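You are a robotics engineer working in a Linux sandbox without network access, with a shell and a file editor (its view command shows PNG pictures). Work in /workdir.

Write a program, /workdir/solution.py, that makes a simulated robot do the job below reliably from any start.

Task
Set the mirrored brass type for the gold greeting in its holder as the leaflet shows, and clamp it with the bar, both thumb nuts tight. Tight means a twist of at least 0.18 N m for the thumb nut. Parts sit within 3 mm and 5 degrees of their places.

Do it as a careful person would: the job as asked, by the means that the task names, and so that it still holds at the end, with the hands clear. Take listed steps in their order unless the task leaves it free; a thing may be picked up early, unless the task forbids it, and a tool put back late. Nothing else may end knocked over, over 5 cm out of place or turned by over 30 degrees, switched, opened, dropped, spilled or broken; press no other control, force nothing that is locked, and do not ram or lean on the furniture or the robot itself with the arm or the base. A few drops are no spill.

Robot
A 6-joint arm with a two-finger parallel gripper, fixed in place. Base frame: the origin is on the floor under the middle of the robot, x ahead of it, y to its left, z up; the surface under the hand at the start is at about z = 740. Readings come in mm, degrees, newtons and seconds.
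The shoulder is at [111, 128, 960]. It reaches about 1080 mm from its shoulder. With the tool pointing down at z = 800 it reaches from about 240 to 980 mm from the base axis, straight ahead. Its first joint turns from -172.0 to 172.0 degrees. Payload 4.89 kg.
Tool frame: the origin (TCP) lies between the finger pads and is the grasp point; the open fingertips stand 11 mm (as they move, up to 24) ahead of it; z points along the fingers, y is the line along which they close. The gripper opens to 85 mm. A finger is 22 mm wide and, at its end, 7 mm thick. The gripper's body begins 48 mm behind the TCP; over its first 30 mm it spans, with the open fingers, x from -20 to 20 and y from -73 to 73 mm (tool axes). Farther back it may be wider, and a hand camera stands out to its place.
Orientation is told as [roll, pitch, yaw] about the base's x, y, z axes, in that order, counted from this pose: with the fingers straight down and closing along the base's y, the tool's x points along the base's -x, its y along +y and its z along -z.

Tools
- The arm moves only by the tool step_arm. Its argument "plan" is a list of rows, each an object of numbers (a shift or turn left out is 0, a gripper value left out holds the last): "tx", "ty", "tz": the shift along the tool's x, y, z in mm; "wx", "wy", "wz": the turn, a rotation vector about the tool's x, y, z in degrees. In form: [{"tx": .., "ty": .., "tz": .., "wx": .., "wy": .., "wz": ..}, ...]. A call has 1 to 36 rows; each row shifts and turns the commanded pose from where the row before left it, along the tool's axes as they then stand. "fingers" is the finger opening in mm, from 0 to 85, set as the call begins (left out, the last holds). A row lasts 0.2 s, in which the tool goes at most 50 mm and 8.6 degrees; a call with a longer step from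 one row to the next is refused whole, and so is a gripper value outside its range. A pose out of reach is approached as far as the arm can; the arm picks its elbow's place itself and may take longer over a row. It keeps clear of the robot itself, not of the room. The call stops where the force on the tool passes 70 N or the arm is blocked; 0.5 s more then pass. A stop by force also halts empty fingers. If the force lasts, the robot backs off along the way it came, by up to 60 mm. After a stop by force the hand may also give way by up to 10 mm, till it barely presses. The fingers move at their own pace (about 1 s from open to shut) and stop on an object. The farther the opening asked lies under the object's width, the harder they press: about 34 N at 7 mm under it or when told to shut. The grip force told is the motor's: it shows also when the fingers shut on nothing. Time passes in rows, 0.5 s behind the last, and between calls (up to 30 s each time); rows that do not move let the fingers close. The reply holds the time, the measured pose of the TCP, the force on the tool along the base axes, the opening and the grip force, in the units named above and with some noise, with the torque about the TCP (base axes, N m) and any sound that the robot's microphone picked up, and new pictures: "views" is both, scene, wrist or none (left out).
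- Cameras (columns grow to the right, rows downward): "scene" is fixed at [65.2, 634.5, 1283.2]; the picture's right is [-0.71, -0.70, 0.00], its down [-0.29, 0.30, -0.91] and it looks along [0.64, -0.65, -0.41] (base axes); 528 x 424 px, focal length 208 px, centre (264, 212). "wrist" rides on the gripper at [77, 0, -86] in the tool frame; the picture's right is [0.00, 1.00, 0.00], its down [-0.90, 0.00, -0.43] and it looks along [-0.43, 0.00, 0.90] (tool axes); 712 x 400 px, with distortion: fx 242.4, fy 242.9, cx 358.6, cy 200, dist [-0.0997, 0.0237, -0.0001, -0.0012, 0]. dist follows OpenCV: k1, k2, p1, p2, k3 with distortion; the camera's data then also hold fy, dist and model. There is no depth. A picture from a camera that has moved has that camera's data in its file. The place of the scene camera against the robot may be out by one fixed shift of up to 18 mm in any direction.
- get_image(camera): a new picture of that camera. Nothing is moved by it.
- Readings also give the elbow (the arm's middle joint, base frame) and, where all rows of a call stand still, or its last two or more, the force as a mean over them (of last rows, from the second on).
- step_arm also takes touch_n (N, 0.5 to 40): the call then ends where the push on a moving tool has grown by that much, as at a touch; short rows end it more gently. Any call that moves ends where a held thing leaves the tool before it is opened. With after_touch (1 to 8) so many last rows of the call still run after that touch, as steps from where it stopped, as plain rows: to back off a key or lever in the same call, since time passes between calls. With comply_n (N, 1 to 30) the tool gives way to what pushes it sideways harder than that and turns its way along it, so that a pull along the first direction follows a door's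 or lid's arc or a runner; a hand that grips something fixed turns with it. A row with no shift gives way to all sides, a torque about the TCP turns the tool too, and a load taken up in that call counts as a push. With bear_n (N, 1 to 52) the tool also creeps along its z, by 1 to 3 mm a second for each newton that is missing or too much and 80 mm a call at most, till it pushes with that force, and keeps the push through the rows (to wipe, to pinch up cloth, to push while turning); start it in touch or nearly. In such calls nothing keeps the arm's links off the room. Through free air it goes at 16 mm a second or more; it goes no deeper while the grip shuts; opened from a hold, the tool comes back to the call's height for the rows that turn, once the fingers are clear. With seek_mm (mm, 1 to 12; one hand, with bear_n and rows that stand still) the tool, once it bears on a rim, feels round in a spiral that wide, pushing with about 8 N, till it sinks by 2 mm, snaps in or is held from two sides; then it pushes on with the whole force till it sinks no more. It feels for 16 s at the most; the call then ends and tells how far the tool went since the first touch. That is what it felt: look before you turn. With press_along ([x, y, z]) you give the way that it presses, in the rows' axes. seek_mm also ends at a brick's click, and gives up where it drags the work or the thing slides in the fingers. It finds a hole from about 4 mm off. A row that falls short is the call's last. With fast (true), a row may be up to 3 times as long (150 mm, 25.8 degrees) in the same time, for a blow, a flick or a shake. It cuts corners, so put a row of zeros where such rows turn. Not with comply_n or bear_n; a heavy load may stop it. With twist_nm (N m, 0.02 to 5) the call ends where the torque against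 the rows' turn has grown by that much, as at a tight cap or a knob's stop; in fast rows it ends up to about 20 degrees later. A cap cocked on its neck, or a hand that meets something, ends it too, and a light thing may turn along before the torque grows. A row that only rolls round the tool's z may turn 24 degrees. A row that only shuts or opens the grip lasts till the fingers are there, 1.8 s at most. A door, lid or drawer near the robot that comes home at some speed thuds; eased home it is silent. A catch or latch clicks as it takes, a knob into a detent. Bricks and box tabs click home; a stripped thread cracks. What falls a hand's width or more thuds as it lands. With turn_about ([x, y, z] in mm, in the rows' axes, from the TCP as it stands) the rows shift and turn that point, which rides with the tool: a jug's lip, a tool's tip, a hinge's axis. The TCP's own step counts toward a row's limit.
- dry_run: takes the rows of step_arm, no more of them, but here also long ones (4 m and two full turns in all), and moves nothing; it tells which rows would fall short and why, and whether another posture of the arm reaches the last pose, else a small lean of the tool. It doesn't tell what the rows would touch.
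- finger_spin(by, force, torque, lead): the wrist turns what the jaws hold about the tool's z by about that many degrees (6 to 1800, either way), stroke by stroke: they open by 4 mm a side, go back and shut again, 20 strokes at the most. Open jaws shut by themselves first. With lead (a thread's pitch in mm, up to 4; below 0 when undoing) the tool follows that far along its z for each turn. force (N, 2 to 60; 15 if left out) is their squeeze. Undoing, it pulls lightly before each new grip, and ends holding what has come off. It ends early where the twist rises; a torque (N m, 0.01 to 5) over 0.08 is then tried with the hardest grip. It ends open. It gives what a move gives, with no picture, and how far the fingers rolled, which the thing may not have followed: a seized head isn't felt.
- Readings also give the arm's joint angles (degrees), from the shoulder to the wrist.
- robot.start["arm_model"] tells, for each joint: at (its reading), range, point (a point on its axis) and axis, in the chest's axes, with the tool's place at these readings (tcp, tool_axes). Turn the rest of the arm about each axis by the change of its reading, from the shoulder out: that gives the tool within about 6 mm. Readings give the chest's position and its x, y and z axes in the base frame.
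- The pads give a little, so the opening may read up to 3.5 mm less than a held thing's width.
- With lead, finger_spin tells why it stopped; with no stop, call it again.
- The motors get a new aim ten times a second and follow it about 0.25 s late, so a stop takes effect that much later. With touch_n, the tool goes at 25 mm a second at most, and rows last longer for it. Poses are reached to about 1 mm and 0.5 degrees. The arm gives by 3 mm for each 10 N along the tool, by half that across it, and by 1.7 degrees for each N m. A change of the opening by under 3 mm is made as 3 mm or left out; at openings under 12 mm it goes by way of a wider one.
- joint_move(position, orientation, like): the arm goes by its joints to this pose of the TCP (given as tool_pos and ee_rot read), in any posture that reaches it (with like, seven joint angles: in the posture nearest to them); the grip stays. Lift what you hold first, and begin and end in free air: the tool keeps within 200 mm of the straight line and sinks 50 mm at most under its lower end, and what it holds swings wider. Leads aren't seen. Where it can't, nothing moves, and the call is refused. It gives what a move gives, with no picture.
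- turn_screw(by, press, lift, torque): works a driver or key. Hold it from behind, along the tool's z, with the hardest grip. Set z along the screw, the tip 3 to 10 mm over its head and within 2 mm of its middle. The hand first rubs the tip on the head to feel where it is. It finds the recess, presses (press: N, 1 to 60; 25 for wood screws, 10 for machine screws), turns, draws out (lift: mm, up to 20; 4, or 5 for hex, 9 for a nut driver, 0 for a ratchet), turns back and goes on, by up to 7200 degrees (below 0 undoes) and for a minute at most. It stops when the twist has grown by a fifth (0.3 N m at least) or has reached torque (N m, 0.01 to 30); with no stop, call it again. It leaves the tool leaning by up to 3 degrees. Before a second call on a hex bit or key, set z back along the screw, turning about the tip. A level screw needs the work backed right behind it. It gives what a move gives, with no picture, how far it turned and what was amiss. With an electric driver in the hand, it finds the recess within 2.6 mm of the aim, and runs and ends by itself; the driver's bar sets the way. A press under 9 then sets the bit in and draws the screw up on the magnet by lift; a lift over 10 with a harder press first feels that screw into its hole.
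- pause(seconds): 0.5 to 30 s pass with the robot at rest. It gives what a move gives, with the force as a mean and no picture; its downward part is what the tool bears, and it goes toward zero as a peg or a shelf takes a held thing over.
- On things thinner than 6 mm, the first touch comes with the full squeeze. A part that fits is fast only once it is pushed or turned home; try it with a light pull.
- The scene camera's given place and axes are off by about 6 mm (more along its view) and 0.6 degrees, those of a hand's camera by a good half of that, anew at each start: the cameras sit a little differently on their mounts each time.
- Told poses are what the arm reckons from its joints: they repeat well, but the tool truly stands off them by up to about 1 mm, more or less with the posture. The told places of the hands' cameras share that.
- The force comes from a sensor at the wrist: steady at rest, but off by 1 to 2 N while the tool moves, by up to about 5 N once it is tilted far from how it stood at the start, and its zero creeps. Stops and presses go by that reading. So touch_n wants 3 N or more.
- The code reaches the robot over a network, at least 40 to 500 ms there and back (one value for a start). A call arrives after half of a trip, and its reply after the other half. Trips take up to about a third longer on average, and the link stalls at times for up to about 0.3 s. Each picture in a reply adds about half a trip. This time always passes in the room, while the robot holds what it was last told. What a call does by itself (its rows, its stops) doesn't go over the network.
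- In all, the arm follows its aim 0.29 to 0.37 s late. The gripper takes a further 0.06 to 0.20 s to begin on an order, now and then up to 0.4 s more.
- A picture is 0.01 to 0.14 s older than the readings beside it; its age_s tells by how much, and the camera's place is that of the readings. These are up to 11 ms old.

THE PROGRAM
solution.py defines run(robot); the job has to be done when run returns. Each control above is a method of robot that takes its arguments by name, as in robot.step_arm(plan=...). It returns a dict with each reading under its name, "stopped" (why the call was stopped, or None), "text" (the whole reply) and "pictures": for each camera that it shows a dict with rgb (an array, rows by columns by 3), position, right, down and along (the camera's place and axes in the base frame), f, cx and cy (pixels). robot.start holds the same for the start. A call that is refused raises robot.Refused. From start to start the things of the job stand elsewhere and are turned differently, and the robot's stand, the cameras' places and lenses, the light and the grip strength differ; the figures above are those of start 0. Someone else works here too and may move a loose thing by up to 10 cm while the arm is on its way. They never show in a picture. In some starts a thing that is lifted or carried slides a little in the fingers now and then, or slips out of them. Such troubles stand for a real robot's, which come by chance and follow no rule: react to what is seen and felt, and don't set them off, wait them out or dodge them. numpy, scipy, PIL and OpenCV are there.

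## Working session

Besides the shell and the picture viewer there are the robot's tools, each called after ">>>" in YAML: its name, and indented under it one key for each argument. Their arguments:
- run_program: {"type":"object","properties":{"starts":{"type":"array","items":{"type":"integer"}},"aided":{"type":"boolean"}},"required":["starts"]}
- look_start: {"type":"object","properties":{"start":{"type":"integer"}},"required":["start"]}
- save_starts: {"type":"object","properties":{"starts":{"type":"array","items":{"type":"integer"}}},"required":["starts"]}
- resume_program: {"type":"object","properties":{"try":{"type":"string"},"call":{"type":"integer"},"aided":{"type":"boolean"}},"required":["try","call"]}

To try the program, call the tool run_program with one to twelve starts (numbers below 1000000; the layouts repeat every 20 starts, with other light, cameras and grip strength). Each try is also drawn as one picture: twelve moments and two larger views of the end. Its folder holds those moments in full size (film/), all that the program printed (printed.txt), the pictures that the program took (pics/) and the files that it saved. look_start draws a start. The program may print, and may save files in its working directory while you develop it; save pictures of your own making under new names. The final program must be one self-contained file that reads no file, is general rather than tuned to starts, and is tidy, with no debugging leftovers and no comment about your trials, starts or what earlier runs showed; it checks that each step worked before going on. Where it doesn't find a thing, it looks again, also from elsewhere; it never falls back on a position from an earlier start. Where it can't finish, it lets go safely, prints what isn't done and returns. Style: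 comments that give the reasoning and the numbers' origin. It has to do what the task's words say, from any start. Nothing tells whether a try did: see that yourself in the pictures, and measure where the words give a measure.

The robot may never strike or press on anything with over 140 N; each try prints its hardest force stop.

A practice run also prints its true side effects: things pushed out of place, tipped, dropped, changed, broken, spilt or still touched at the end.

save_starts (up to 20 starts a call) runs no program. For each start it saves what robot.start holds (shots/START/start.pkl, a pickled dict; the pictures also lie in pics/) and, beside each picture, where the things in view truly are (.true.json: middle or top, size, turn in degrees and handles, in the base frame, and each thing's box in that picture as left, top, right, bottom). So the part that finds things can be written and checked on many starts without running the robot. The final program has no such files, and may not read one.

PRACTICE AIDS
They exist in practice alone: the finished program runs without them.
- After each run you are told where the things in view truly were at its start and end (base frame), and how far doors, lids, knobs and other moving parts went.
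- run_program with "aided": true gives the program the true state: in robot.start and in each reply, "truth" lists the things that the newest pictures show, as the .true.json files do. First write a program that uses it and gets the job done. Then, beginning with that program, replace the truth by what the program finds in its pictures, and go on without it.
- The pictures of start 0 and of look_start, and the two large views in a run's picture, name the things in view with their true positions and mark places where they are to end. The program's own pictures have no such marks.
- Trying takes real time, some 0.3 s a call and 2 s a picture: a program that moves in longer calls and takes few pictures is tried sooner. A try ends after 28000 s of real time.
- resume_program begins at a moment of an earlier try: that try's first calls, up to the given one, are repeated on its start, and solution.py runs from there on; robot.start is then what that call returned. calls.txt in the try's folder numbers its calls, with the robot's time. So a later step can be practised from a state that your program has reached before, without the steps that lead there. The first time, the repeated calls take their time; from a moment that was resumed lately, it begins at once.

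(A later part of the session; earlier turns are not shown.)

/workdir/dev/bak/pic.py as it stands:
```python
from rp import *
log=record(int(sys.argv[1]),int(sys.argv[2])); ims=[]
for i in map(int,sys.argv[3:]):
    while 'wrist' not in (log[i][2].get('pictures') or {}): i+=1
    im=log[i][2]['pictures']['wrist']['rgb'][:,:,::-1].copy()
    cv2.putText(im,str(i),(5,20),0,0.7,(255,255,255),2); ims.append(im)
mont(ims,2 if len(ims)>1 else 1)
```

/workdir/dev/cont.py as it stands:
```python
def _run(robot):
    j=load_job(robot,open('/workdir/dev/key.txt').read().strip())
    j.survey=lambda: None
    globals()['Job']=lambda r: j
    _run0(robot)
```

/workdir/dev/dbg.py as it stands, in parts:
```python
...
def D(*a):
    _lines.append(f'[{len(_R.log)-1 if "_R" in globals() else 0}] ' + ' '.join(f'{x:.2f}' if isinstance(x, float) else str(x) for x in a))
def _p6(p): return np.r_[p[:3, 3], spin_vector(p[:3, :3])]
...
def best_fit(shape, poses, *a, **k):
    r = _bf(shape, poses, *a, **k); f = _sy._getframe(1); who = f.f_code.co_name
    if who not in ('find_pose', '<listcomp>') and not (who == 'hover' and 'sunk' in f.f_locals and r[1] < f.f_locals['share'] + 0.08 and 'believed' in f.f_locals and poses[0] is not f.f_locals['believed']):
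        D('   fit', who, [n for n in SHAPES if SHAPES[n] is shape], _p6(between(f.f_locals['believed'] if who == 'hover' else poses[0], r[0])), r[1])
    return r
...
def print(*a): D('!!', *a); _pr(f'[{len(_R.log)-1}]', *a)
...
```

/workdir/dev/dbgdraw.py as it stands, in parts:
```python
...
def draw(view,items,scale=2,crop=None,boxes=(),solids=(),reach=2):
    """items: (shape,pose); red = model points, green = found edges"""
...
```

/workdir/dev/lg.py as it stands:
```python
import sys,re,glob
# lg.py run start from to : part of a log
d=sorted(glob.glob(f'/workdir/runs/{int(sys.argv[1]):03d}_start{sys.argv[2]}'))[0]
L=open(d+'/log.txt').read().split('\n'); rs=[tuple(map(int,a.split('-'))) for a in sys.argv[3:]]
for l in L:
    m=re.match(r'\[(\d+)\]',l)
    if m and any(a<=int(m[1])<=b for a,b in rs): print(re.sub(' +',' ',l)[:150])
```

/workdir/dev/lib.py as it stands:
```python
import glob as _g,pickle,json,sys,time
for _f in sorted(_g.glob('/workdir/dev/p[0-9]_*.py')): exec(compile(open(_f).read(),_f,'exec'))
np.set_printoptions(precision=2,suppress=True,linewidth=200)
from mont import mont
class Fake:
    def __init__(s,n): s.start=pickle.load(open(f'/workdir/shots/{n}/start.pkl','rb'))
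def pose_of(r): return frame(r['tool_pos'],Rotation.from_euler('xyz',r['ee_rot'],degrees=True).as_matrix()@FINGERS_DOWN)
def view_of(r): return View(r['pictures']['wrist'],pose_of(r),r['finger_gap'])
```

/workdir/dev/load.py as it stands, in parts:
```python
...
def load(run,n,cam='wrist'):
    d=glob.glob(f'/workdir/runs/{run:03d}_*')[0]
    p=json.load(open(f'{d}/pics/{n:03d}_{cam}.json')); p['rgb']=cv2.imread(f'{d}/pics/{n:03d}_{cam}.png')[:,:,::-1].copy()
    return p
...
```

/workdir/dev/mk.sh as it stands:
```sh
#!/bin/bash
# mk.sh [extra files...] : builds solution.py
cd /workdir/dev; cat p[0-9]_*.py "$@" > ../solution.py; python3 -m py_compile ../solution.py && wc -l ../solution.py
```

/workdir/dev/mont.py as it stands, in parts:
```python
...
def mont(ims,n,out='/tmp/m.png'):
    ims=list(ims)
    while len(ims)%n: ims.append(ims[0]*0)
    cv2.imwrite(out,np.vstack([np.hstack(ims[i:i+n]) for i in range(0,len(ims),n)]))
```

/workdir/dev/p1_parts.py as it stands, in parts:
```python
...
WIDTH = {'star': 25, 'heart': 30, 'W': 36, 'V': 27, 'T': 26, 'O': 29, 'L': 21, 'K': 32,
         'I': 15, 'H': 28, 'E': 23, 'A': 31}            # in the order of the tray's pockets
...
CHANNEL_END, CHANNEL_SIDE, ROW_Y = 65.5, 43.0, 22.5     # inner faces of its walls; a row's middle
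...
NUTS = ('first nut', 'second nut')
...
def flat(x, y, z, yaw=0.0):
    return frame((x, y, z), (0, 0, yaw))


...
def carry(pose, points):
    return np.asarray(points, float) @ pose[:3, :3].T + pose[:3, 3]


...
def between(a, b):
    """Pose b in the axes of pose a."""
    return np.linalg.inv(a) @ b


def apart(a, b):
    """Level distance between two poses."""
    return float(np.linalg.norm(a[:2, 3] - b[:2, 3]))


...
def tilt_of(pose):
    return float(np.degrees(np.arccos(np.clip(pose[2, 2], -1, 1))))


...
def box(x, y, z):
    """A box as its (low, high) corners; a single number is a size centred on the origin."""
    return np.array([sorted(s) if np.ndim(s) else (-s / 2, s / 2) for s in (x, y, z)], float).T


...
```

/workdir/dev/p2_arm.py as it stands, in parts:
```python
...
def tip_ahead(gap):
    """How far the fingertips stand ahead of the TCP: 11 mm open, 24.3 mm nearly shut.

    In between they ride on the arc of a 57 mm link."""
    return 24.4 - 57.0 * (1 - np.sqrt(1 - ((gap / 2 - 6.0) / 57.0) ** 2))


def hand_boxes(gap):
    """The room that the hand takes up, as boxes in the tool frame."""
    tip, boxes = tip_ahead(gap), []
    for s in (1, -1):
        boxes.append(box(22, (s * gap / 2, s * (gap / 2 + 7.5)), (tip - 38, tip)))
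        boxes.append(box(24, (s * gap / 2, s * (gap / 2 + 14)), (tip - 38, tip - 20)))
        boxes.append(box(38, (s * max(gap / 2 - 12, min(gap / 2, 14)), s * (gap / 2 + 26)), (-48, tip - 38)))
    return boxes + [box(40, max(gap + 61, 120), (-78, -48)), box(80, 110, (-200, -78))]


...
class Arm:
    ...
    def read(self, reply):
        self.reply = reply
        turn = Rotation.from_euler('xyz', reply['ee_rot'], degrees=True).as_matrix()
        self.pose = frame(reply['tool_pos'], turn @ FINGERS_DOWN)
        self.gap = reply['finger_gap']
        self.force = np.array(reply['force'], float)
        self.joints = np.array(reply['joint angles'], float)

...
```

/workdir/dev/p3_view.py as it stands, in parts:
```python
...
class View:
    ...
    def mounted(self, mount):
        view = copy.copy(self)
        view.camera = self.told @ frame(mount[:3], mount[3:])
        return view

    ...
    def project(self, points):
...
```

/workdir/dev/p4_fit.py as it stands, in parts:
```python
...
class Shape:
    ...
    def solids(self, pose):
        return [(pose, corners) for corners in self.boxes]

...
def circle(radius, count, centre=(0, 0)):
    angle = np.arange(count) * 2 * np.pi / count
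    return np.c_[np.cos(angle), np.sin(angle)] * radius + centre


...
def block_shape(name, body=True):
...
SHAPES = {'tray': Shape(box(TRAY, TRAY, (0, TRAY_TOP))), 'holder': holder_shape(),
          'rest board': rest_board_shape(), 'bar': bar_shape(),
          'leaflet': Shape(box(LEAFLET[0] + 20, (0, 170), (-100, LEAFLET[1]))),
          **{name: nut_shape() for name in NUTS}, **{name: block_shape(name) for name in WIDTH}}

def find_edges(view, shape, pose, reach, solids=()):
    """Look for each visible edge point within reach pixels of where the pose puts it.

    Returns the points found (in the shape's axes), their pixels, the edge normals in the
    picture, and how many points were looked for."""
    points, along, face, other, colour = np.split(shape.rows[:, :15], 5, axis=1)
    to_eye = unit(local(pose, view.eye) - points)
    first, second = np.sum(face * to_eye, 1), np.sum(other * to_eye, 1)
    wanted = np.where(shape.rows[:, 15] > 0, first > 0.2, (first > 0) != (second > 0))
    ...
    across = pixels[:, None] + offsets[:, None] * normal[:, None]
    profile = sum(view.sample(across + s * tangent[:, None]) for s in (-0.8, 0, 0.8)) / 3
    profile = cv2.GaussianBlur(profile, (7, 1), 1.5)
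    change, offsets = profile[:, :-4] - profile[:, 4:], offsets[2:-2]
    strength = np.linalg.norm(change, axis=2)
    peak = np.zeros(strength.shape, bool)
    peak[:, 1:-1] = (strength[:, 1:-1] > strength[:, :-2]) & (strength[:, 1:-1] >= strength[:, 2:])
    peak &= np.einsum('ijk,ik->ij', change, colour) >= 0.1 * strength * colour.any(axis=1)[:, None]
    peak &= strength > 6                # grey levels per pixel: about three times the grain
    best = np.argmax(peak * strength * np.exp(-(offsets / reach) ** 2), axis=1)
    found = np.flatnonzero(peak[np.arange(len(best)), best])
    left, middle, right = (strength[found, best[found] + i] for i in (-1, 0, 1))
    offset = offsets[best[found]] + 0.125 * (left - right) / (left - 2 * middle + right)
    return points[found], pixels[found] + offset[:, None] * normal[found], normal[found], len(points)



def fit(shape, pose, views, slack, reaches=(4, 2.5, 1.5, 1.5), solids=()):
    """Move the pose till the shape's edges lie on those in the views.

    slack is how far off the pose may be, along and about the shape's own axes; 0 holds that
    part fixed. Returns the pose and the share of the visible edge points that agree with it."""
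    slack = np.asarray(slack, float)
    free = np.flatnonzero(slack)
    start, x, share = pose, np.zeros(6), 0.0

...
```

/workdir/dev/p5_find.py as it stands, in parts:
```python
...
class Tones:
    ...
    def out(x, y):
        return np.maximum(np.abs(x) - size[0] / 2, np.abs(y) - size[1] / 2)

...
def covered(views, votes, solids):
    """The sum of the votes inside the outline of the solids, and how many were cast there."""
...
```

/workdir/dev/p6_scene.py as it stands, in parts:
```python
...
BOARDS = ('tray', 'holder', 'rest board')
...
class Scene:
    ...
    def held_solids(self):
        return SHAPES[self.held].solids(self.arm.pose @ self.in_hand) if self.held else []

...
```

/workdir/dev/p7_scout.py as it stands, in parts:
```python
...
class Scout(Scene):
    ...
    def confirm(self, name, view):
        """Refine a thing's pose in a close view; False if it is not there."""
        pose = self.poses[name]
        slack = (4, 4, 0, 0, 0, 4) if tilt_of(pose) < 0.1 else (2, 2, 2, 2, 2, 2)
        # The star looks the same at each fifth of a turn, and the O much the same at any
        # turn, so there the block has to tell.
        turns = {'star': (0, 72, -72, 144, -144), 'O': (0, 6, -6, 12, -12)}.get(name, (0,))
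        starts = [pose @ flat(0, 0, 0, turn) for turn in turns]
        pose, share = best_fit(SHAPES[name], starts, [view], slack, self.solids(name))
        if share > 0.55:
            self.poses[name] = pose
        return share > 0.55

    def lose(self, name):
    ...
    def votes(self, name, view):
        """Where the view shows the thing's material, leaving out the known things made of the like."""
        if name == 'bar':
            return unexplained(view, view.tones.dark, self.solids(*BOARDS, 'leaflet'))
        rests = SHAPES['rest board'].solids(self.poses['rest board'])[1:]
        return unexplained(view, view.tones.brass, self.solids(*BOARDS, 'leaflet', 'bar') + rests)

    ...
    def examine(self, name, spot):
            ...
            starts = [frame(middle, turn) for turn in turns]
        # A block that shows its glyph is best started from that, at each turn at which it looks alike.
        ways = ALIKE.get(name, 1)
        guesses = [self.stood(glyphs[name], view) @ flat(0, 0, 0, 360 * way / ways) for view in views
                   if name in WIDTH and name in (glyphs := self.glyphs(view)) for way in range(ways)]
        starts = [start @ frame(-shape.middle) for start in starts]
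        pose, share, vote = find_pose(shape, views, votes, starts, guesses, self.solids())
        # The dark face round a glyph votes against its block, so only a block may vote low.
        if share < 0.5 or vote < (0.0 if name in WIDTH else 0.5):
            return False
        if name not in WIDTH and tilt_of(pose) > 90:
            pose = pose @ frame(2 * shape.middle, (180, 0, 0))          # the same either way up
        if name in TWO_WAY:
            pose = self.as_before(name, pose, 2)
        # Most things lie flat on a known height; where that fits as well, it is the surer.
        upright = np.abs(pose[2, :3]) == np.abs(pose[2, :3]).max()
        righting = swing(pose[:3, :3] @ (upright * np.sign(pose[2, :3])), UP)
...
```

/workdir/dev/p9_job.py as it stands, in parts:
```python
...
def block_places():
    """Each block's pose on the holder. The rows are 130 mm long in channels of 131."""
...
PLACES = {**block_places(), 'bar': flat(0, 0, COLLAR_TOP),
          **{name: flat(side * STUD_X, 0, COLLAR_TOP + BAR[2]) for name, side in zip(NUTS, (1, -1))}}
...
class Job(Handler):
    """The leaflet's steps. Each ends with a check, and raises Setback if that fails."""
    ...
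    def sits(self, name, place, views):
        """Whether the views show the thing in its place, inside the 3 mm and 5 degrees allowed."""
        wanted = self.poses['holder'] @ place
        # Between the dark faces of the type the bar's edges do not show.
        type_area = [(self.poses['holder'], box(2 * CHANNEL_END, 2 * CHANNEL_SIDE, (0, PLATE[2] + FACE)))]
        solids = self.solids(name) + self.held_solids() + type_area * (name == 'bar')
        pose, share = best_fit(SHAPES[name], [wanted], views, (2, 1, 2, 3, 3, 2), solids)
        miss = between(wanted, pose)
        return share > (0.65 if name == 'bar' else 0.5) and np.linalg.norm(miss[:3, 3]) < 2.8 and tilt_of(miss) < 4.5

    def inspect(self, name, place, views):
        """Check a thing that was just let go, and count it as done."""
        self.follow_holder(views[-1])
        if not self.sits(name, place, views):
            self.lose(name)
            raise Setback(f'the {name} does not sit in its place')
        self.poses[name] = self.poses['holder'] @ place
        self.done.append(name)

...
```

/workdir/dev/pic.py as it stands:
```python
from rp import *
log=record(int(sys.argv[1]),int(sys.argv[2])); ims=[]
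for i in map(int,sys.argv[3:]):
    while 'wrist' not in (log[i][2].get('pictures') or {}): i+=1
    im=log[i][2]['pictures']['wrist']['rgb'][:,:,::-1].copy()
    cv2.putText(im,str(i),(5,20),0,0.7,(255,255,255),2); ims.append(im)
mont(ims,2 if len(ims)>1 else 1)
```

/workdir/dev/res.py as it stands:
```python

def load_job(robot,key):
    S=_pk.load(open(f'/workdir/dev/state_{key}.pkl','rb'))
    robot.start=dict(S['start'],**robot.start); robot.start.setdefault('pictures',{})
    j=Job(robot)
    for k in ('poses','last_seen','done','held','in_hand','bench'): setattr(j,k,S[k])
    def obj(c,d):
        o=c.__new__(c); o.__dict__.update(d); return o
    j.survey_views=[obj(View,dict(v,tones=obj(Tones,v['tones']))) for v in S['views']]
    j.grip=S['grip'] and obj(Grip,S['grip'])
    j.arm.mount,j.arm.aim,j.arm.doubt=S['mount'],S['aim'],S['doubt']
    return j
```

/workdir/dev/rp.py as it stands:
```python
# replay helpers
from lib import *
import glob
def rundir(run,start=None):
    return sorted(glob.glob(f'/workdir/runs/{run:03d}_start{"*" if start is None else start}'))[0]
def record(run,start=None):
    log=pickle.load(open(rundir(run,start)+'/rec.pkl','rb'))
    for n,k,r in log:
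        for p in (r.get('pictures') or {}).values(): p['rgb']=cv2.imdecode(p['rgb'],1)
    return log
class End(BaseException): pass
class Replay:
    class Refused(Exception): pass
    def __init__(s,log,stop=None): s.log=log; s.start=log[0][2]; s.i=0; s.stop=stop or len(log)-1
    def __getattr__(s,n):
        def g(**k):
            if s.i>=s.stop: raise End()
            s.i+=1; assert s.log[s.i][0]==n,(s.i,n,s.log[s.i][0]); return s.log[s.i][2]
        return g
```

View /tmp/m.png

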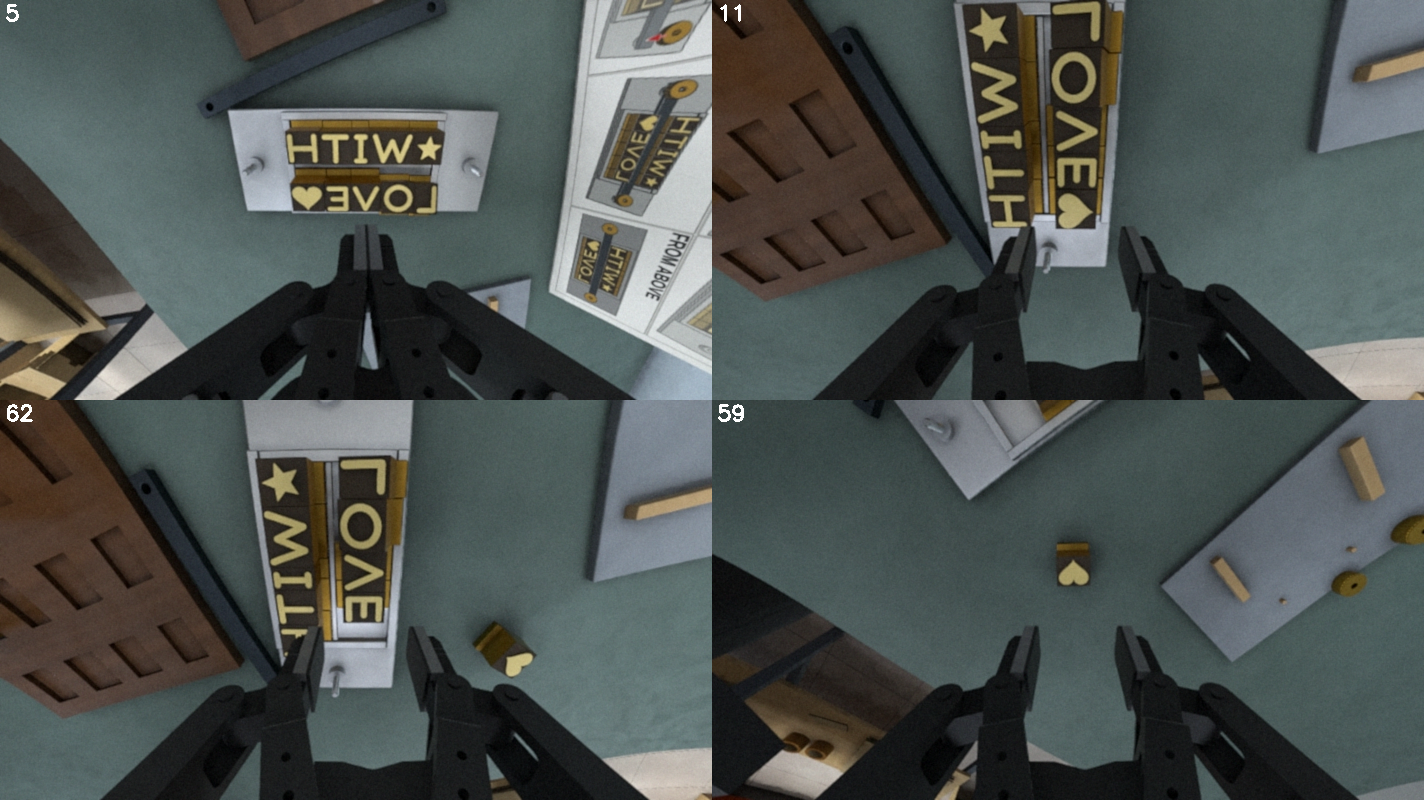

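```bash
cd /workdir/dev; cat > v12.py <<'E'
from rp import *
from dbgdraw import draw
S=pickle.load(open('state_23_3_234.pkl','rb'))
log=record(23,1); S=pickle.load(open('state_23_1_107.pkl','rb'))
ims=[]
i=[i for i,(n,k,r) in enumerate(log) if 43<r['finger_gap']<45 and 'wrist' in (r.get('pictures') or {})][2]
v=view_of(log[i][2]).mounted(S['mount']); v.image=np.clip(v.image*2.2,0,255); gap=log[i][2]['finger_gap']
tip=tip_ahead(gap)
im=draw(v,[],7,crop=((430,275),70,60))
im2=im.copy()
def px(p): return tuple(np.round((v.project(carry(v.tool,p))-(430,275))*7+(490,420)).astype(int))
for dz in (0,5,10,15,20,25,30):
    for dy in (0,5,7.5,10,12.5,15):
        cv2.circle(im2,px((11,gap/2+dy,tip-dz)),3,(0,255,255) if dy%5==0 else (0,0,255),-1)
mont([im,im2],2)
E
python3 v12.py
```

```text
(no output)
```

View /tmp/m.png

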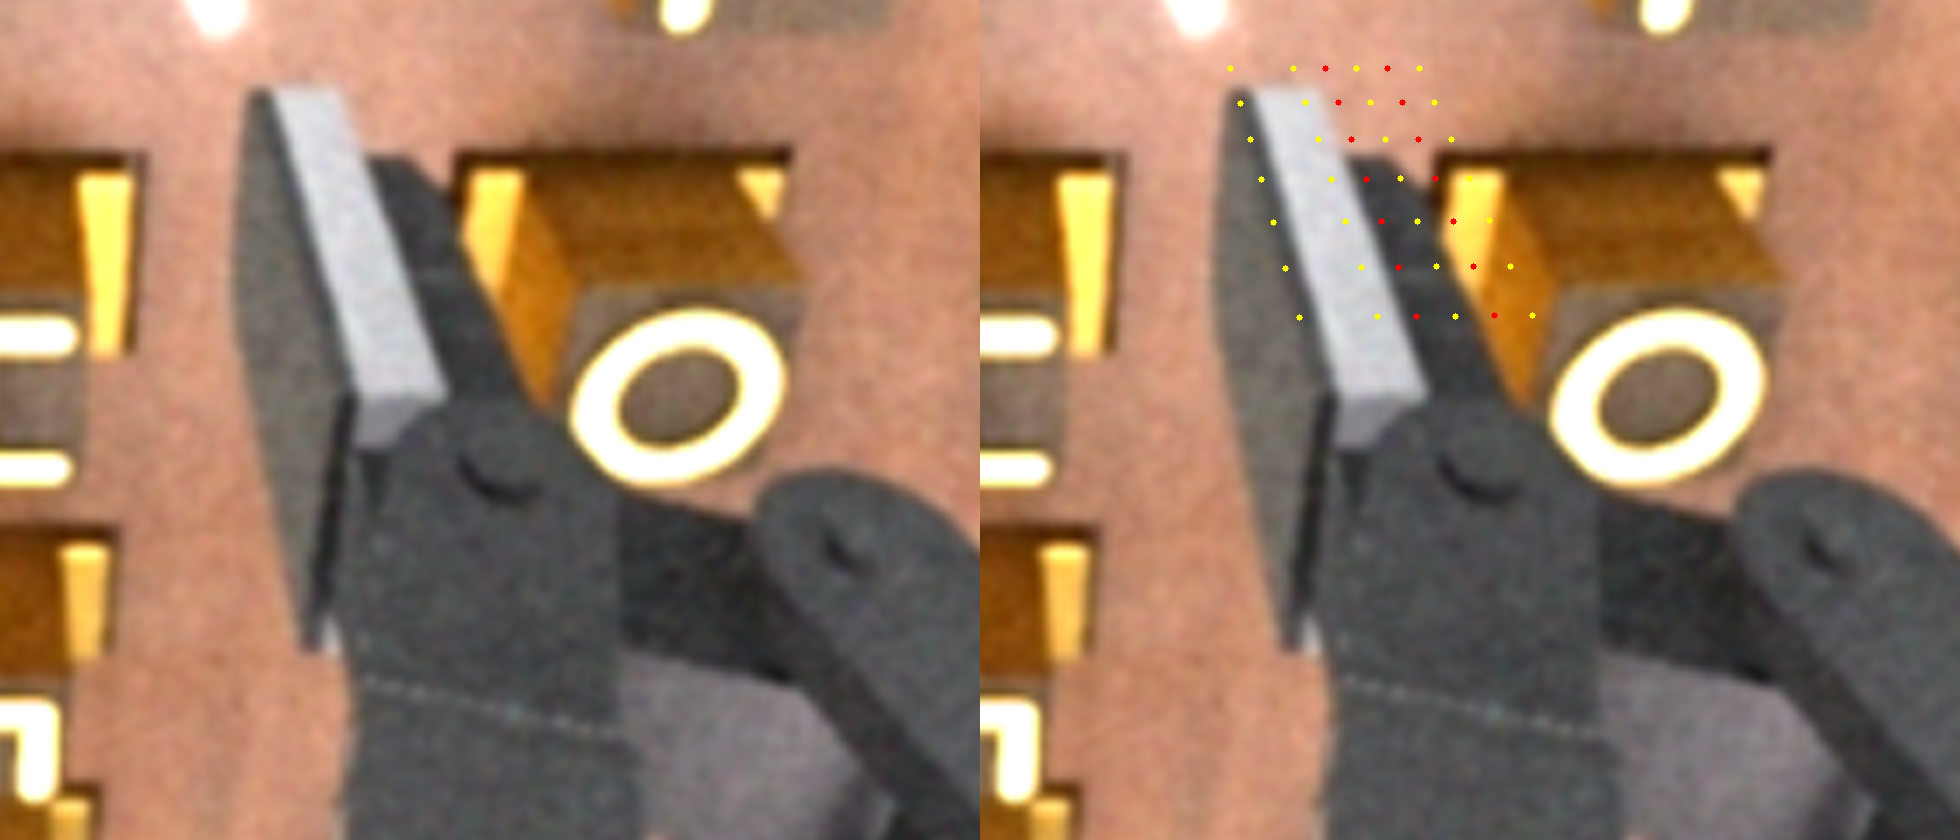

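```bash
cd /workdir/dev; cat > ed.py <<'E'
class F:
    def __init__(s,f): s.f=f; s.s=open(f).read()
    def sub(s,a,b):
        assert s.s.count(a)==1,(a,s.s.count(a)); s.s=s.s.replace(a,b); open(s.f,'w').write(s.s); return s
    def span(s,a,b,new):
        assert s.s.count(a)==1,(a,s.s.count(a)); i=s.s.index(a); j=s.s.index(b,i); s.s=s.s[:i]+new+s.s[j:]; open(s.f,'w').write(s.s); return s
E
python3 - <<'E'
from ed import F
F('p2_arm.py').sub("boxes.append(box(24, (s * gap / 2, s * (gap / 2 + 14)), (tip - 38, tip - 20)))","boxes.append(box(15, (s * gap / 2, s * (gap / 2 + 12.5)), (tip - 38, tip - 6)))")
F('p9_job.py').span("        wanted = self.poses['holder'] @ place\n        # Between the dark","    def inspect",'''        wanted, solids = self.poses['holder'] @ place, self.solids(name) + self.held_solids()
        shape, slack = SHAPES[name], (2, 1, 2, 3, 3, 2)
        # Dark edges do not show among the dark faces of the type. So a block is judged by its
        # glyph alone, which any tilt would shift, and the bar by its ends.
        if name in WIDTH:
            shape, slack = block_shape(name, False), (2, 2, 2, 0, 0, 2)
        elif name == 'bar':
            solids.append((wanted, box(2 * CHANNEL_END, 60, 80)))
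        pose, share = best_fit(shape, [wanted], views, slack, solids)
        miss = between(wanted, pose)
        return share > (0.5 if name in NUTS else 0.65) and np.linalg.norm(miss[:3, 3]) < 2.8 and tilt_of(miss) < 4.5

''')
F('dbg.py').sub("""D('   fit', who, [n for n in SHAPES if SHAPES[n] is shape], _p6(between(f.f_locals""","""D('   fit', who, f.f_locals.get('name', ''), _p6(between(f.f_locals""")
E
./mk.sh dbg.py res.py cont.py
```

```text
2005 ../solution.py
```

>>> resume_program:
  try: "023_start3"
  call: 234

```text
start 3: the program ran to its end; ended at 1746 s after 308 calls; force stops 0; side effects: none; picture: runs/028_start3/film.png
truly, at the start (base frame, mm): type holder middle [663.0, 270.0, 760.0], turned -149.0 degrees; brass star block middle [528.0, 351.0, 763.0], turned -39.0 degrees; letter w block middle [435.0, 427.0, 763.0], turned -39.0 degrees; letter i block middle [632.0, 479.0, 763.0], turned -39.0 degrees; letter t block middle [580.0, 415.0, 763.0], turned -39.0 degrees; letter h block middle [586.0, 517.0, 763.0], turned -39.0 degrees; letter l block middle [487.0, 491.0, 763.0], turned -39.0 degrees; letter o block middle [534.0, 453.0, 763.0], turned -39.0 degrees; letter v block middle [389.0, 465.0, 763.0], turned -39.0 degrees; letter e block middle [539.0, 554.0, 763.0], turned -39.0 degrees; brass heart block middle [482.0, 389.0, 763.0], turned -39.0 degrees; clamp bar middle [881.0, 133.0, 764.0], turned 46.0 degrees; thumb nut middle [1008.0, 132.0, 755.0], turned -34.0 degrees; thumb nut middle [971.0, 77.0, 755.0], turned 146.0 degrees
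truly, at the end (base frame, mm): type holder middle [663.0, 270.0, 760.0], turned -149.0 degrees; brass star block middle [697.0, 317.0, 768.0], turned 31.0 degrees; letter w block middle [671.0, 301.0, 768.0], turned 31.0 degrees; letter i block middle [649.0, 288.0, 768.0], turned 31.0 degrees; letter t block middle [631.0, 278.0, 768.0], turned 31.0 degrees; letter h block middle [608.0, 264.0, 768.0], turned 31.0 degrees; letter l block middle [722.0, 279.0, 768.0], turned 31.0 degrees; letter o block middle [700.0, 267.0, 768.0], turned 31.0 degrees; letter v block middle [676.0, 252.0, 768.0], turned 31.0 degrees; letter e block middle [655.0, 239.0, 768.0], turned 31.0 degrees; brass heart block middle [632.0, 226.0, 768.0], turned 31.0 degrees; clamp bar middle [614.0, 364.0, 745.0], turned 51.0 degrees; thumb nut middle [1008.0, 132.0, 755.0], turned -34.0 degrees; thumb nut middle [971.0, 77.0, 755.0], turned 146.0 degrees; type board middle [510.0, 472.0, 746.0], turned -39.0 degrees; letter k block middle [441.0, 529.0, 763.0], turned -39.0 degrees
[56] Setback: the O is not where it was
[69] Setback: there was no room to grip the O
[82] Setback: there was no room to grip the O
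[95] Setback: there was no room to grip the O
[108] Setback: there was no room to grip the O
[226] Setback: there was no room to grip the bar
[235] Setback: the bar is not where it was
[244] Setback: the bar is not where it was
[253] Setback: the bar is not where it was
[262] Setback: the bar is not where it was
[271] Setback: the bar is not where it was
[280] Setback: the bar is not where it was
[289] Setback: the bar is not where it was
[298] Setback: the bar is not where it was
[307] Setback: the bar is not where it was
[307] Cannot go on: the same step failed ten times
[308] Not done: bar not in place, first nut not in place, second nut not in place, first nut not tight, second nut not tight
```

```bash
cd /workdir/dev; python3 lg.py 28 3 50-70 104-124 217-236 | grep -v "fit sits\|follow_holder" | cut -c1-130;  python3 pic.py 28 3 56 61 226 235
```

```text
[51] search V t 835.70
[52] examine V [263. 550. 756.] t 837.70
[55] find_pose [263.5 549.7 740.6] tilt 0.47 yaw -120.16 share 0.85 vote 0.3558673
[55] fit examine ['V'] [-0.1 -0.1 0. 0. 0. 0. ] 0.84
[55] spot [352.8 650. 740. ]
[55] grip [ 5. 0. 33.8] lean 0.00 33.00 False at [700.6 268.4 752. ]
[56] fit confirm O [ 0.8 0.2 0. 0. 0. 16.2] 0.40
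[56] !! Setback: the O is not where it was
[56] recover t 856.00
[58] search O t 858.70
[59] examine O [700.8 269. 768. ] t 860.70
[62] find_pose [703.3 261.3 757.1] tilt 15.15 yaw 32.04 share 0.80 vote 0.5776174
[62] fit examine ['O'] [-0.1 4.6 0. 0. -0. -0.3] 0.41
[62] review t 872.00
[64] spot [352.7 649.8 740. ]
[64] slide_out O t 887.50
[69] !! Setback: there was no room to grip the O
[69] recover t 910.60
[108] !! Setback: there was no room to grip the O
[108] recover t 1072.50
[110] search O t 1074.90
[111] examine O [694.3 262.3 768. ] t 1077.10
[114] find_pose [693.4 262.5 752.4] tilt 0.73 yaw -149.05 share 0.85 vote 0.53127545
[114] fit examine ['O'] [ 0.1 -0.2 0. -0. 0. -0. ] 0.83
[114] review t 1088.40
[116] grip [ 0. 0. 37.8] lean 0.00 35.00 True at [693.7 262.3 752. ]
[117] fit confirm O [-0.2 -0. 0. 0. 0. -2.6] 0.71
[122] put_down t 1120.20
[122] spot [353.2 649.9 740. ]
[217] feel True [-0.2 0.3 0.3] yaw 0.02 F [ 0.8 0.1 -0.6] M [-0.4 1.1 -0.2] gap 28.10
[219] review t 1370.00
[221] fit_bar bar t 1380.30
[221] spot [672.9 99.9 740. ]
[221] slide_out bar t 1380.30
[226] !! Setback: there was no room to grip the bar
[226] recover t 1411.80
[228] search bar t 1414.80
[229] examine bar [607.6 356.9 764. ] t 1416.80
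[232] find_pose [614.4 363.4 739.6] tilt 2.14 yaw 51.25 share 0.70 vote 0.98965234
[232] fit examine ['bar'] [ 0. 0.1 0. 0. 0. -0. ] 0.70
[232] review t 1428.70
[234] fit_bar bar t 1446.10
[234] grip [-20. 0. 29.4] lean 0.00 20.00 True at [614.5 363.3 740. ]
[235] fit confirm bar [-0.4 -0. 0. 0. 0. 0.1] 0.44
[235] !! Setback: the bar is not where it was
[235] recover t 1450.00
```

View /tmp/m.png

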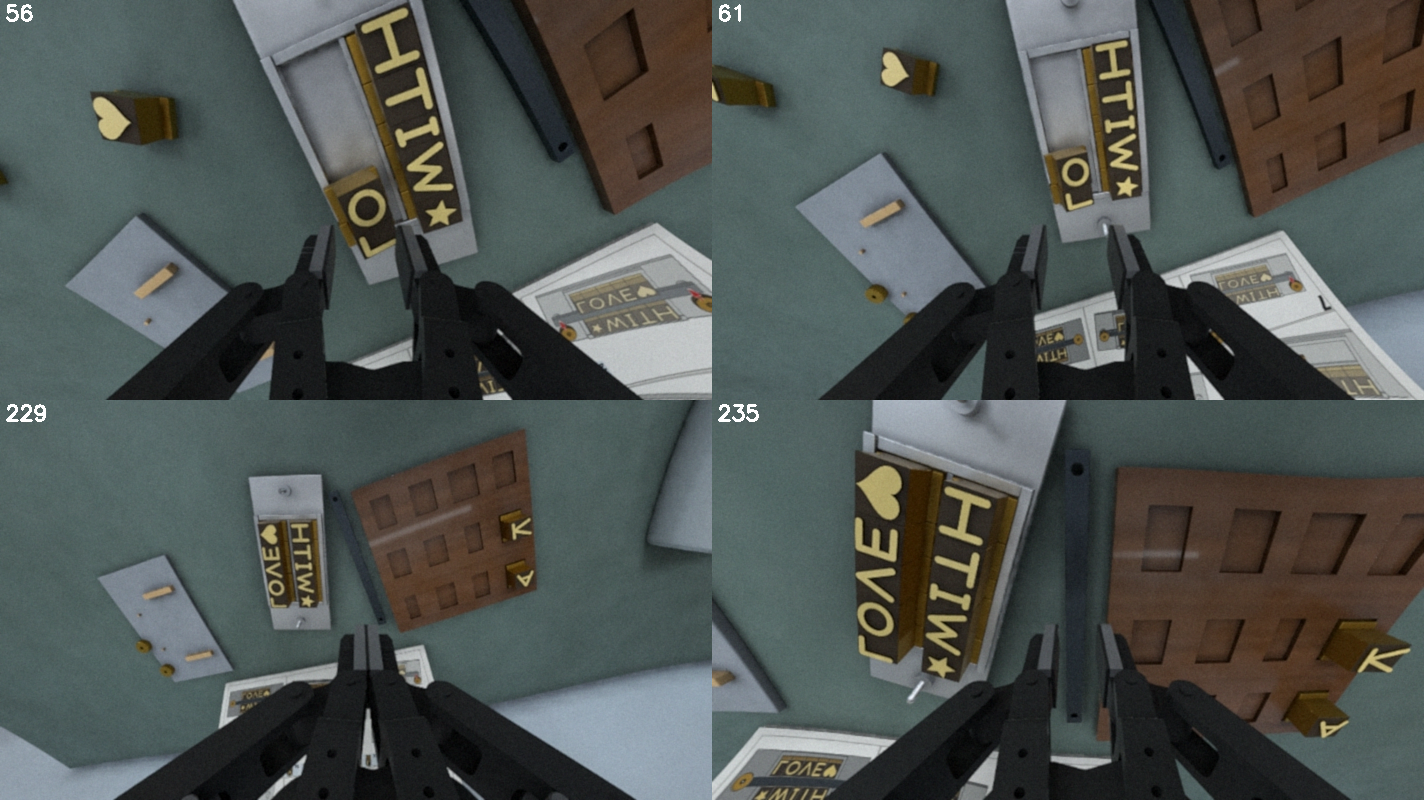

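```bash
cd /workdir/dev; cat > v12.py <<'E'
from rp import *
from dbgdraw import draw
S=pickle.load(open('state_23_3_234.pkl','rb'))
log=record(28,3)
v=view_of(log[235][2]).mounted(S['mount'])
P=flat(614.5,363.3,740,51.25)
src=open('p4_fit.py').read()
for th in (6,4,3,2.5):
    exec(src[src.index('def find_edges'):src.index('def fit(')].replace('strength > 6',f'strength > {th}'),fit.__globals__)
    print(th,[round(best_fit(SHAPES['bar'],[P@flat(*d)],[v],(4,4,0,0,0,4))[1],2) for d in ((0,0,0,0),(0,15,0,0),(0,-15,0,0),(0,80,0,0),(0,-150,0,0),(0,0,0,15))])
P=best_fit(SHAPES['bar'],[P],[v],(4,4,0,0,0,4))[0]
px=v.project(carry(P,[(30,0,10)]))[0].astype(int)
print(v.image[px[1]-3:px[1]+3,px[0]-18:px[0]+19].mean(0).T.round().astype(int))
E
python3 v12.py
```

```text
6 [0.44, 0.31, 0.08, 0.25, 0.05, 0.06]
4 [0.51, 0.32, 0.13, 0.27, 0.08, 0.12]
3 [0.53, 0.35, 0.15, 0.27, 0.09, 0.13]
2.5 [0.55, 0.35, 0.2, 0.2, 0.13, 0.15]
[[32 34 37 44 50 50 48 47 47 45 40 36 34 34 33 33 34 35 35 35 36 36 35 35 35 35 36 36 35 35 37 39 39 41 45 48 48]
 [33 35 39 49 57 59 57 56 57 53 46 42 42 43 41 40 41 42 42 43 44 44 42 42 42 42 43 41 40 41 44 46 46 48 52 56 57]
 [33 34 39 49 57 59 57 57 57 56 51 48 46 47 46 46 46 47 47 48 48 48 47 48 48 48 48 46 43 42 43 45 45 47 51 54 55]]
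```

```bash
cd /workdir/dev; python3 - <<'E'
from ed import F
f=F('p7_scout.py')
f.sub("""        if share > 0.55:
            self.poses[name] = pose
        return share > 0.55
""","""        # In a shadow half the edges may not show; then the colour has to bear the rest out.
        total, cast = covered([view], [self.votes(name, view)], SHAPES[name].solids(pose))
        there = share > 0.55 or (share > 0.3 and total > 0.7 * cast and apart(pose, self.poses[name]) < 2.5)
        if there:
            self.poses[name] = pose
        return there
""")
f.sub("self.solids(*BOARDS, 'leaflet'))","self.solids(name, *BOARDS, 'leaflet'))")
f.sub("self.solids(*BOARDS, 'leaflet', 'bar') + rests)","self.solids(name, *BOARDS, 'leaflet', 'bar') + rests)")
f.sub("if share < 0.5 or vote < (0.0 if name in WIDTH else 0.5):","if share < (0.35 if vote > 0.85 else 0.5) or vote < (0.0 if name in WIDTH else 0.5):")
F('dbg.py').sub("if who not in ('find_pose', '<listcomp>') and not","if who not in ('find_pose', '<listcomp>') and not (who == 'sits' and f.f_back.f_code.co_name == 'review' and r[1] > 0.8 and np.linalg.norm(between(poses[0], r[0])[:3, 3]) < 1.6) and not (who == 'follow_holder' and r[1] > 0.7 and apart(poses[0], r[0]) < 1) and not")
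E
python3 st.py 28 3 232 | tail -1;  echo 28_3_232 > key.txt; ./mk.sh dbg.py res.py cont.py; grep "fit sits" ../runs/028_start3/log.txt | awk '{print $NF}' | sort -n | head -8 | xargs
```

```text
2008 ../solution.py
0.68 0.75 0.91 0.91 0.93 0.94 0.95 0.95Traceback (most recent call last):
  File "/workdir/dev/st.py", line 20, in <module>
    try: j.carry_out()
         ~~~~~~~~~~~^^
  File "sol", line 1891, in carry_out
  File "sol", line 1885, in persist
  File "sol", line 1891, in <lambda>
  File "sol", line 1132, in survey
KeyError: 'scene'
```

>>> resume_program:
  try: "028_start3"
  call: 232

```text
start 3: the program ran to its end; ended at 652 s after 0 calls; force stops 0; side effects: none; picture: runs/029_start3/film.png
truly, at the start (base frame, mm): type holder middle [663.0, 270.0, 760.0], turned -149.0 degrees; brass star block middle [528.0, 351.0, 763.0], turned -39.0 degrees; letter w block middle [435.0, 427.0, 763.0], turned -39.0 degrees; letter i block middle [632.0, 479.0, 763.0], turned -39.0 degrees; letter t block middle [580.0, 415.0, 763.0], turned -39.0 degrees; letter h block middle [586.0, 517.0, 763.0], turned -39.0 degrees; letter l block middle [487.0, 491.0, 763.0], turned -39.0 degrees; letter o block middle [534.0, 453.0, 763.0], turned -39.0 degrees; letter v block middle [389.0, 465.0, 763.0], turned -39.0 degrees; letter e block middle [539.0, 554.0, 763.0], turned -39.0 degrees; brass heart block middle [482.0, 389.0, 763.0], turned -39.0 degrees; clamp bar middle [881.0, 133.0, 764.0], turned 46.0 degrees; thumb nut middle [1008.0, 132.0, 755.0], turned -34.0 degrees; thumb nut middle [971.0, 77.0, 755.0], turned 146.0 degrees
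truly, at the end (base frame, mm): type holder middle [663.0, 270.0, 760.0], turned -149.0 degrees; brass star block middle [697.0, 317.0, 768.0], turned 31.0 degrees; letter w block middle [671.0, 301.0, 768.0], turned 31.0 degrees; letter i block middle [649.0, 288.0, 768.0], turned 31.0 degrees; letter t block middle [632.0, 277.0, 768.0], turned 31.0 degrees; letter h block middle [608.0, 264.0, 768.0], turned 31.0 degrees; letter l block middle [723.0, 277.0, 773.0], turned 31.0 degrees; letter o block middle [701.0, 265.0, 772.0], turned 32.0 degrees; letter v block middle [676.0, 252.0, 768.0], turned 31.0 degrees; letter e block middle [655.0, 239.0, 768.0], turned 31.0 degrees; brass heart block middle [632.0, 225.0, 768.0], turned 31.0 degrees; clamp bar middle [577.0, 327.0, 745.0], turned 52.0 degrees; thumb nut middle [1008.0, 132.0, 755.0], turned -34.0 degrees; type board middle [510.0, 472.0, 746.0], turned -39.0 degrees; letter k block middle [441.0, 529.0, 763.0], turned -39.0 degrees; letter a block middle [492.0, 592.0, 763.0], turned -39.0 degrees
Traceback (most recent call last):
  File "solution.py", line 1988, in run
    try: _run(_R)
         ~~~~^^^^
  File "solution.py", line 2005, in _run
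    j=load_job(robot,open('/workdir/dev/key.txt').read().strip())
  File "solution.py", line 1994, in load_job
    S=_pk.load(open(f'/workdir/dev/state_{key}.pkl','rb'))
               ~~~~^^^^^^^^^^^^^^^^^^^^^^^^^^^^^^^^^^^^^^
FileNotFoundError: [Errno 2] No such file or directory: '/workdir/dev/state_28_3_232.pkl'
```

```bash
cd /workdir/dev; sed -n '1,2p;234,236p' ../runs/028_start3/calls.txt | cut -c1-120; cat >> dbg.py <<'E'
_ST = {}
_ns = Job.next_step
def _next(s, attempt):
    def vw(v): d = dict(v.__dict__); d['tones'] = dict(d['tones'].__dict__); return d
    if not _ST: _ST['views'] = [vw(v) for v in s.survey_views]; _ST['start'] = {k: v for k, v in s.arm.robot.start.items() if k != 'pictures'}
    _ST[len(_R.log) - 1] = copy.deepcopy(dict(poses=s.poses, last_seen=s.last_seen, done=s.done, held=s.held, in_hand=s.in_hand, bench=s.bench, tight=s.tight,
        mount=s.arm.mount, aim=s.arm.aim, doubt=s.arm.doubt, grip=s.grip and dict(s.grip.__dict__)))
    return _ns(s, attempt)
Job.next_step = _next
_run1 = run
def run(robot):
    try: _run1(robot)
    finally:
        for v in _ST.get('views', []):
            v['image'] = v['image'].astype(np.uint8); v['tones'] = {'bench': v['tones']['bench'].astype(np.float32)}
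        _pk.dump(_ST, open('states.pkl', 'wb'))
E
cat > st2.py <<'E'
# st2.py RUN START CALL : state at the last step begun at or before that call (numbers of log.txt); prints the call to resume at
import sys,glob,pickle
run,start,call=map(int,sys.argv[1:4])
d=sorted(glob.glob(f'/workdir/runs/{run:03d}_start{start}'))[0]
A=pickle.load(open(d+'/states.pkl','rb')); n=len(pickle.load(open(d+'/rec.pkl','rb')))-1
c=max(k for k in A if isinstance(k,int) and k<=call)
import re
total=max(int(m) for m in re.findall(r'^\s*(\d+)',open(d+'/calls.txt').read(),re.M))
key=f'{run}_{start}_{c}'
pickle.dump(dict(A[c],views=A['views'],start=A['start']),open(f'/workdir/dev/state_{key}.pkl','wb')); open('/workdir/dev/key.txt','w').write(key)
print(key,'resume at',c+total-n,A[c]['done'],A[c]['held'])
E
python3 - <<'E'
import pickle,numpy as np
from lib import *
S=pickle.load(open('state_23_3_234.pkl','rb'))
from rp import *
log=record(28,3); 
H=S['poses']['holder']
for n in block_places(): S['poses'][n]=H@PLACES[n]
S['last_seen']['bar']=flat(614,363,740,51); S['aim']=pose_of(log[228][2])
pickle.dump(S,open('state_28_3_228.pkl','wb'))
E
echo 28_3_228 > key.txt; ./mk.sh dbg.py res.py cont.py
```

```text
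1 4.7 s step_arm
2 7.8 s step_arm
234 659.2 s step_arm
235 662.9 s step_arm
236 667.6 s step_arm
2024 ../solution.py
```

>>> resume_program:
  try: "028_start3"
  call: 462

```text
start 3: the program ran to its end; ended at 2907 s after 230 calls; force stops 0; side effects: none; picture: runs/030_start3/film.png
truly, at the start (base frame, mm): type holder middle [663.0, 270.0, 760.0], turned -149.0 degrees; brass star block middle [528.0, 351.0, 763.0], turned -39.0 degrees; letter w block middle [435.0, 427.0, 763.0], turned -39.0 degrees; letter i block middle [632.0, 479.0, 763.0], turned -39.0 degrees; letter t block middle [580.0, 415.0, 763.0], turned -39.0 degrees; letter h block middle [586.0, 517.0, 763.0], turned -39.0 degrees; letter l block middle [487.0, 491.0, 763.0], turned -39.0 degrees; letter o block middle [534.0, 453.0, 763.0], turned -39.0 degrees; letter v block middle [389.0, 465.0, 763.0], turned -39.0 degrees; letter e block middle [539.0, 554.0, 763.0], turned -39.0 degrees; brass heart block middle [482.0, 389.0, 763.0], turned -39.0 degrees; clamp bar middle [881.0, 133.0, 764.0], turned 46.0 degrees; thumb nut middle [1008.0, 132.0, 755.0], turned -34.0 degrees; thumb nut middle [971.0, 77.0, 755.0], turned 146.0 degrees
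truly, at the end (base frame, mm): type holder middle [663.0, 270.0, 760.0], turned -149.0 degrees; brass star block middle [697.0, 317.0, 768.0], turned 31.0 degrees; letter w block middle [671.0, 301.0, 768.0], turned 31.0 degrees; letter i block middle [649.0, 288.0, 768.0], turned 31.0 degrees; letter t block middle [632.0, 277.0, 768.0], turned 31.0 degrees; letter h block middle [608.0, 263.0, 768.0], turned 31.0 degrees; letter l block middle [722.0, 279.0, 768.0], turned 31.0 degrees; letter o block middle [700.0, 267.0, 768.0], turned 31.0 degrees; letter v block middle [676.0, 252.0, 768.0], turned 31.0 degrees; letter e block middle [655.0, 239.0, 768.0], turned 31.0 degrees; brass heart block middle [632.0, 226.0, 768.0], turned 31.0 degrees; clamp bar middle [663.0, 270.0, 765.0], turned 31.0 degrees; thumb nut middle [573.0, 216.0, 776.0], turned 16.0 degrees; thumb nut middle [753.0, 324.0, 776.0], turned -94.0 degrees; type board middle [510.0, 472.0, 746.0], turned -39.0 degrees; letter k block middle [441.0, 529.0, 763.0], turned -39.0 degrees
[49] Setback: stopped in row 5: the held thing left the tool; the commanded pose is now the measured one
[92] Setback: there was no room to grip the bar
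[166] Setback: the second nut did not come tight: it turns too hard, or the strokes slip, at about 0.23 N m
[173] Setback: the second nut did not come tight: it still turns
[180] Setback: the second nut did not come tight: it still turns
[187] Setback: the second nut did not come tight: it still turns
[194] Setback: the second nut did not come tight: it still turns
[201] Setback: the second nut did not come tight: it still turns
[208] Setback: the second nut did not come tight: it still turns
[215] Setback: the second nut did not come tight: it still turns
[222] Setback: the second nut did not come tight: it still turns
[229] Setback: the second nut did not come tight: it still turns
[229] Cannot go on: the same step failed ten times
[230] Not done: first nut not tight, second nut not tight
```

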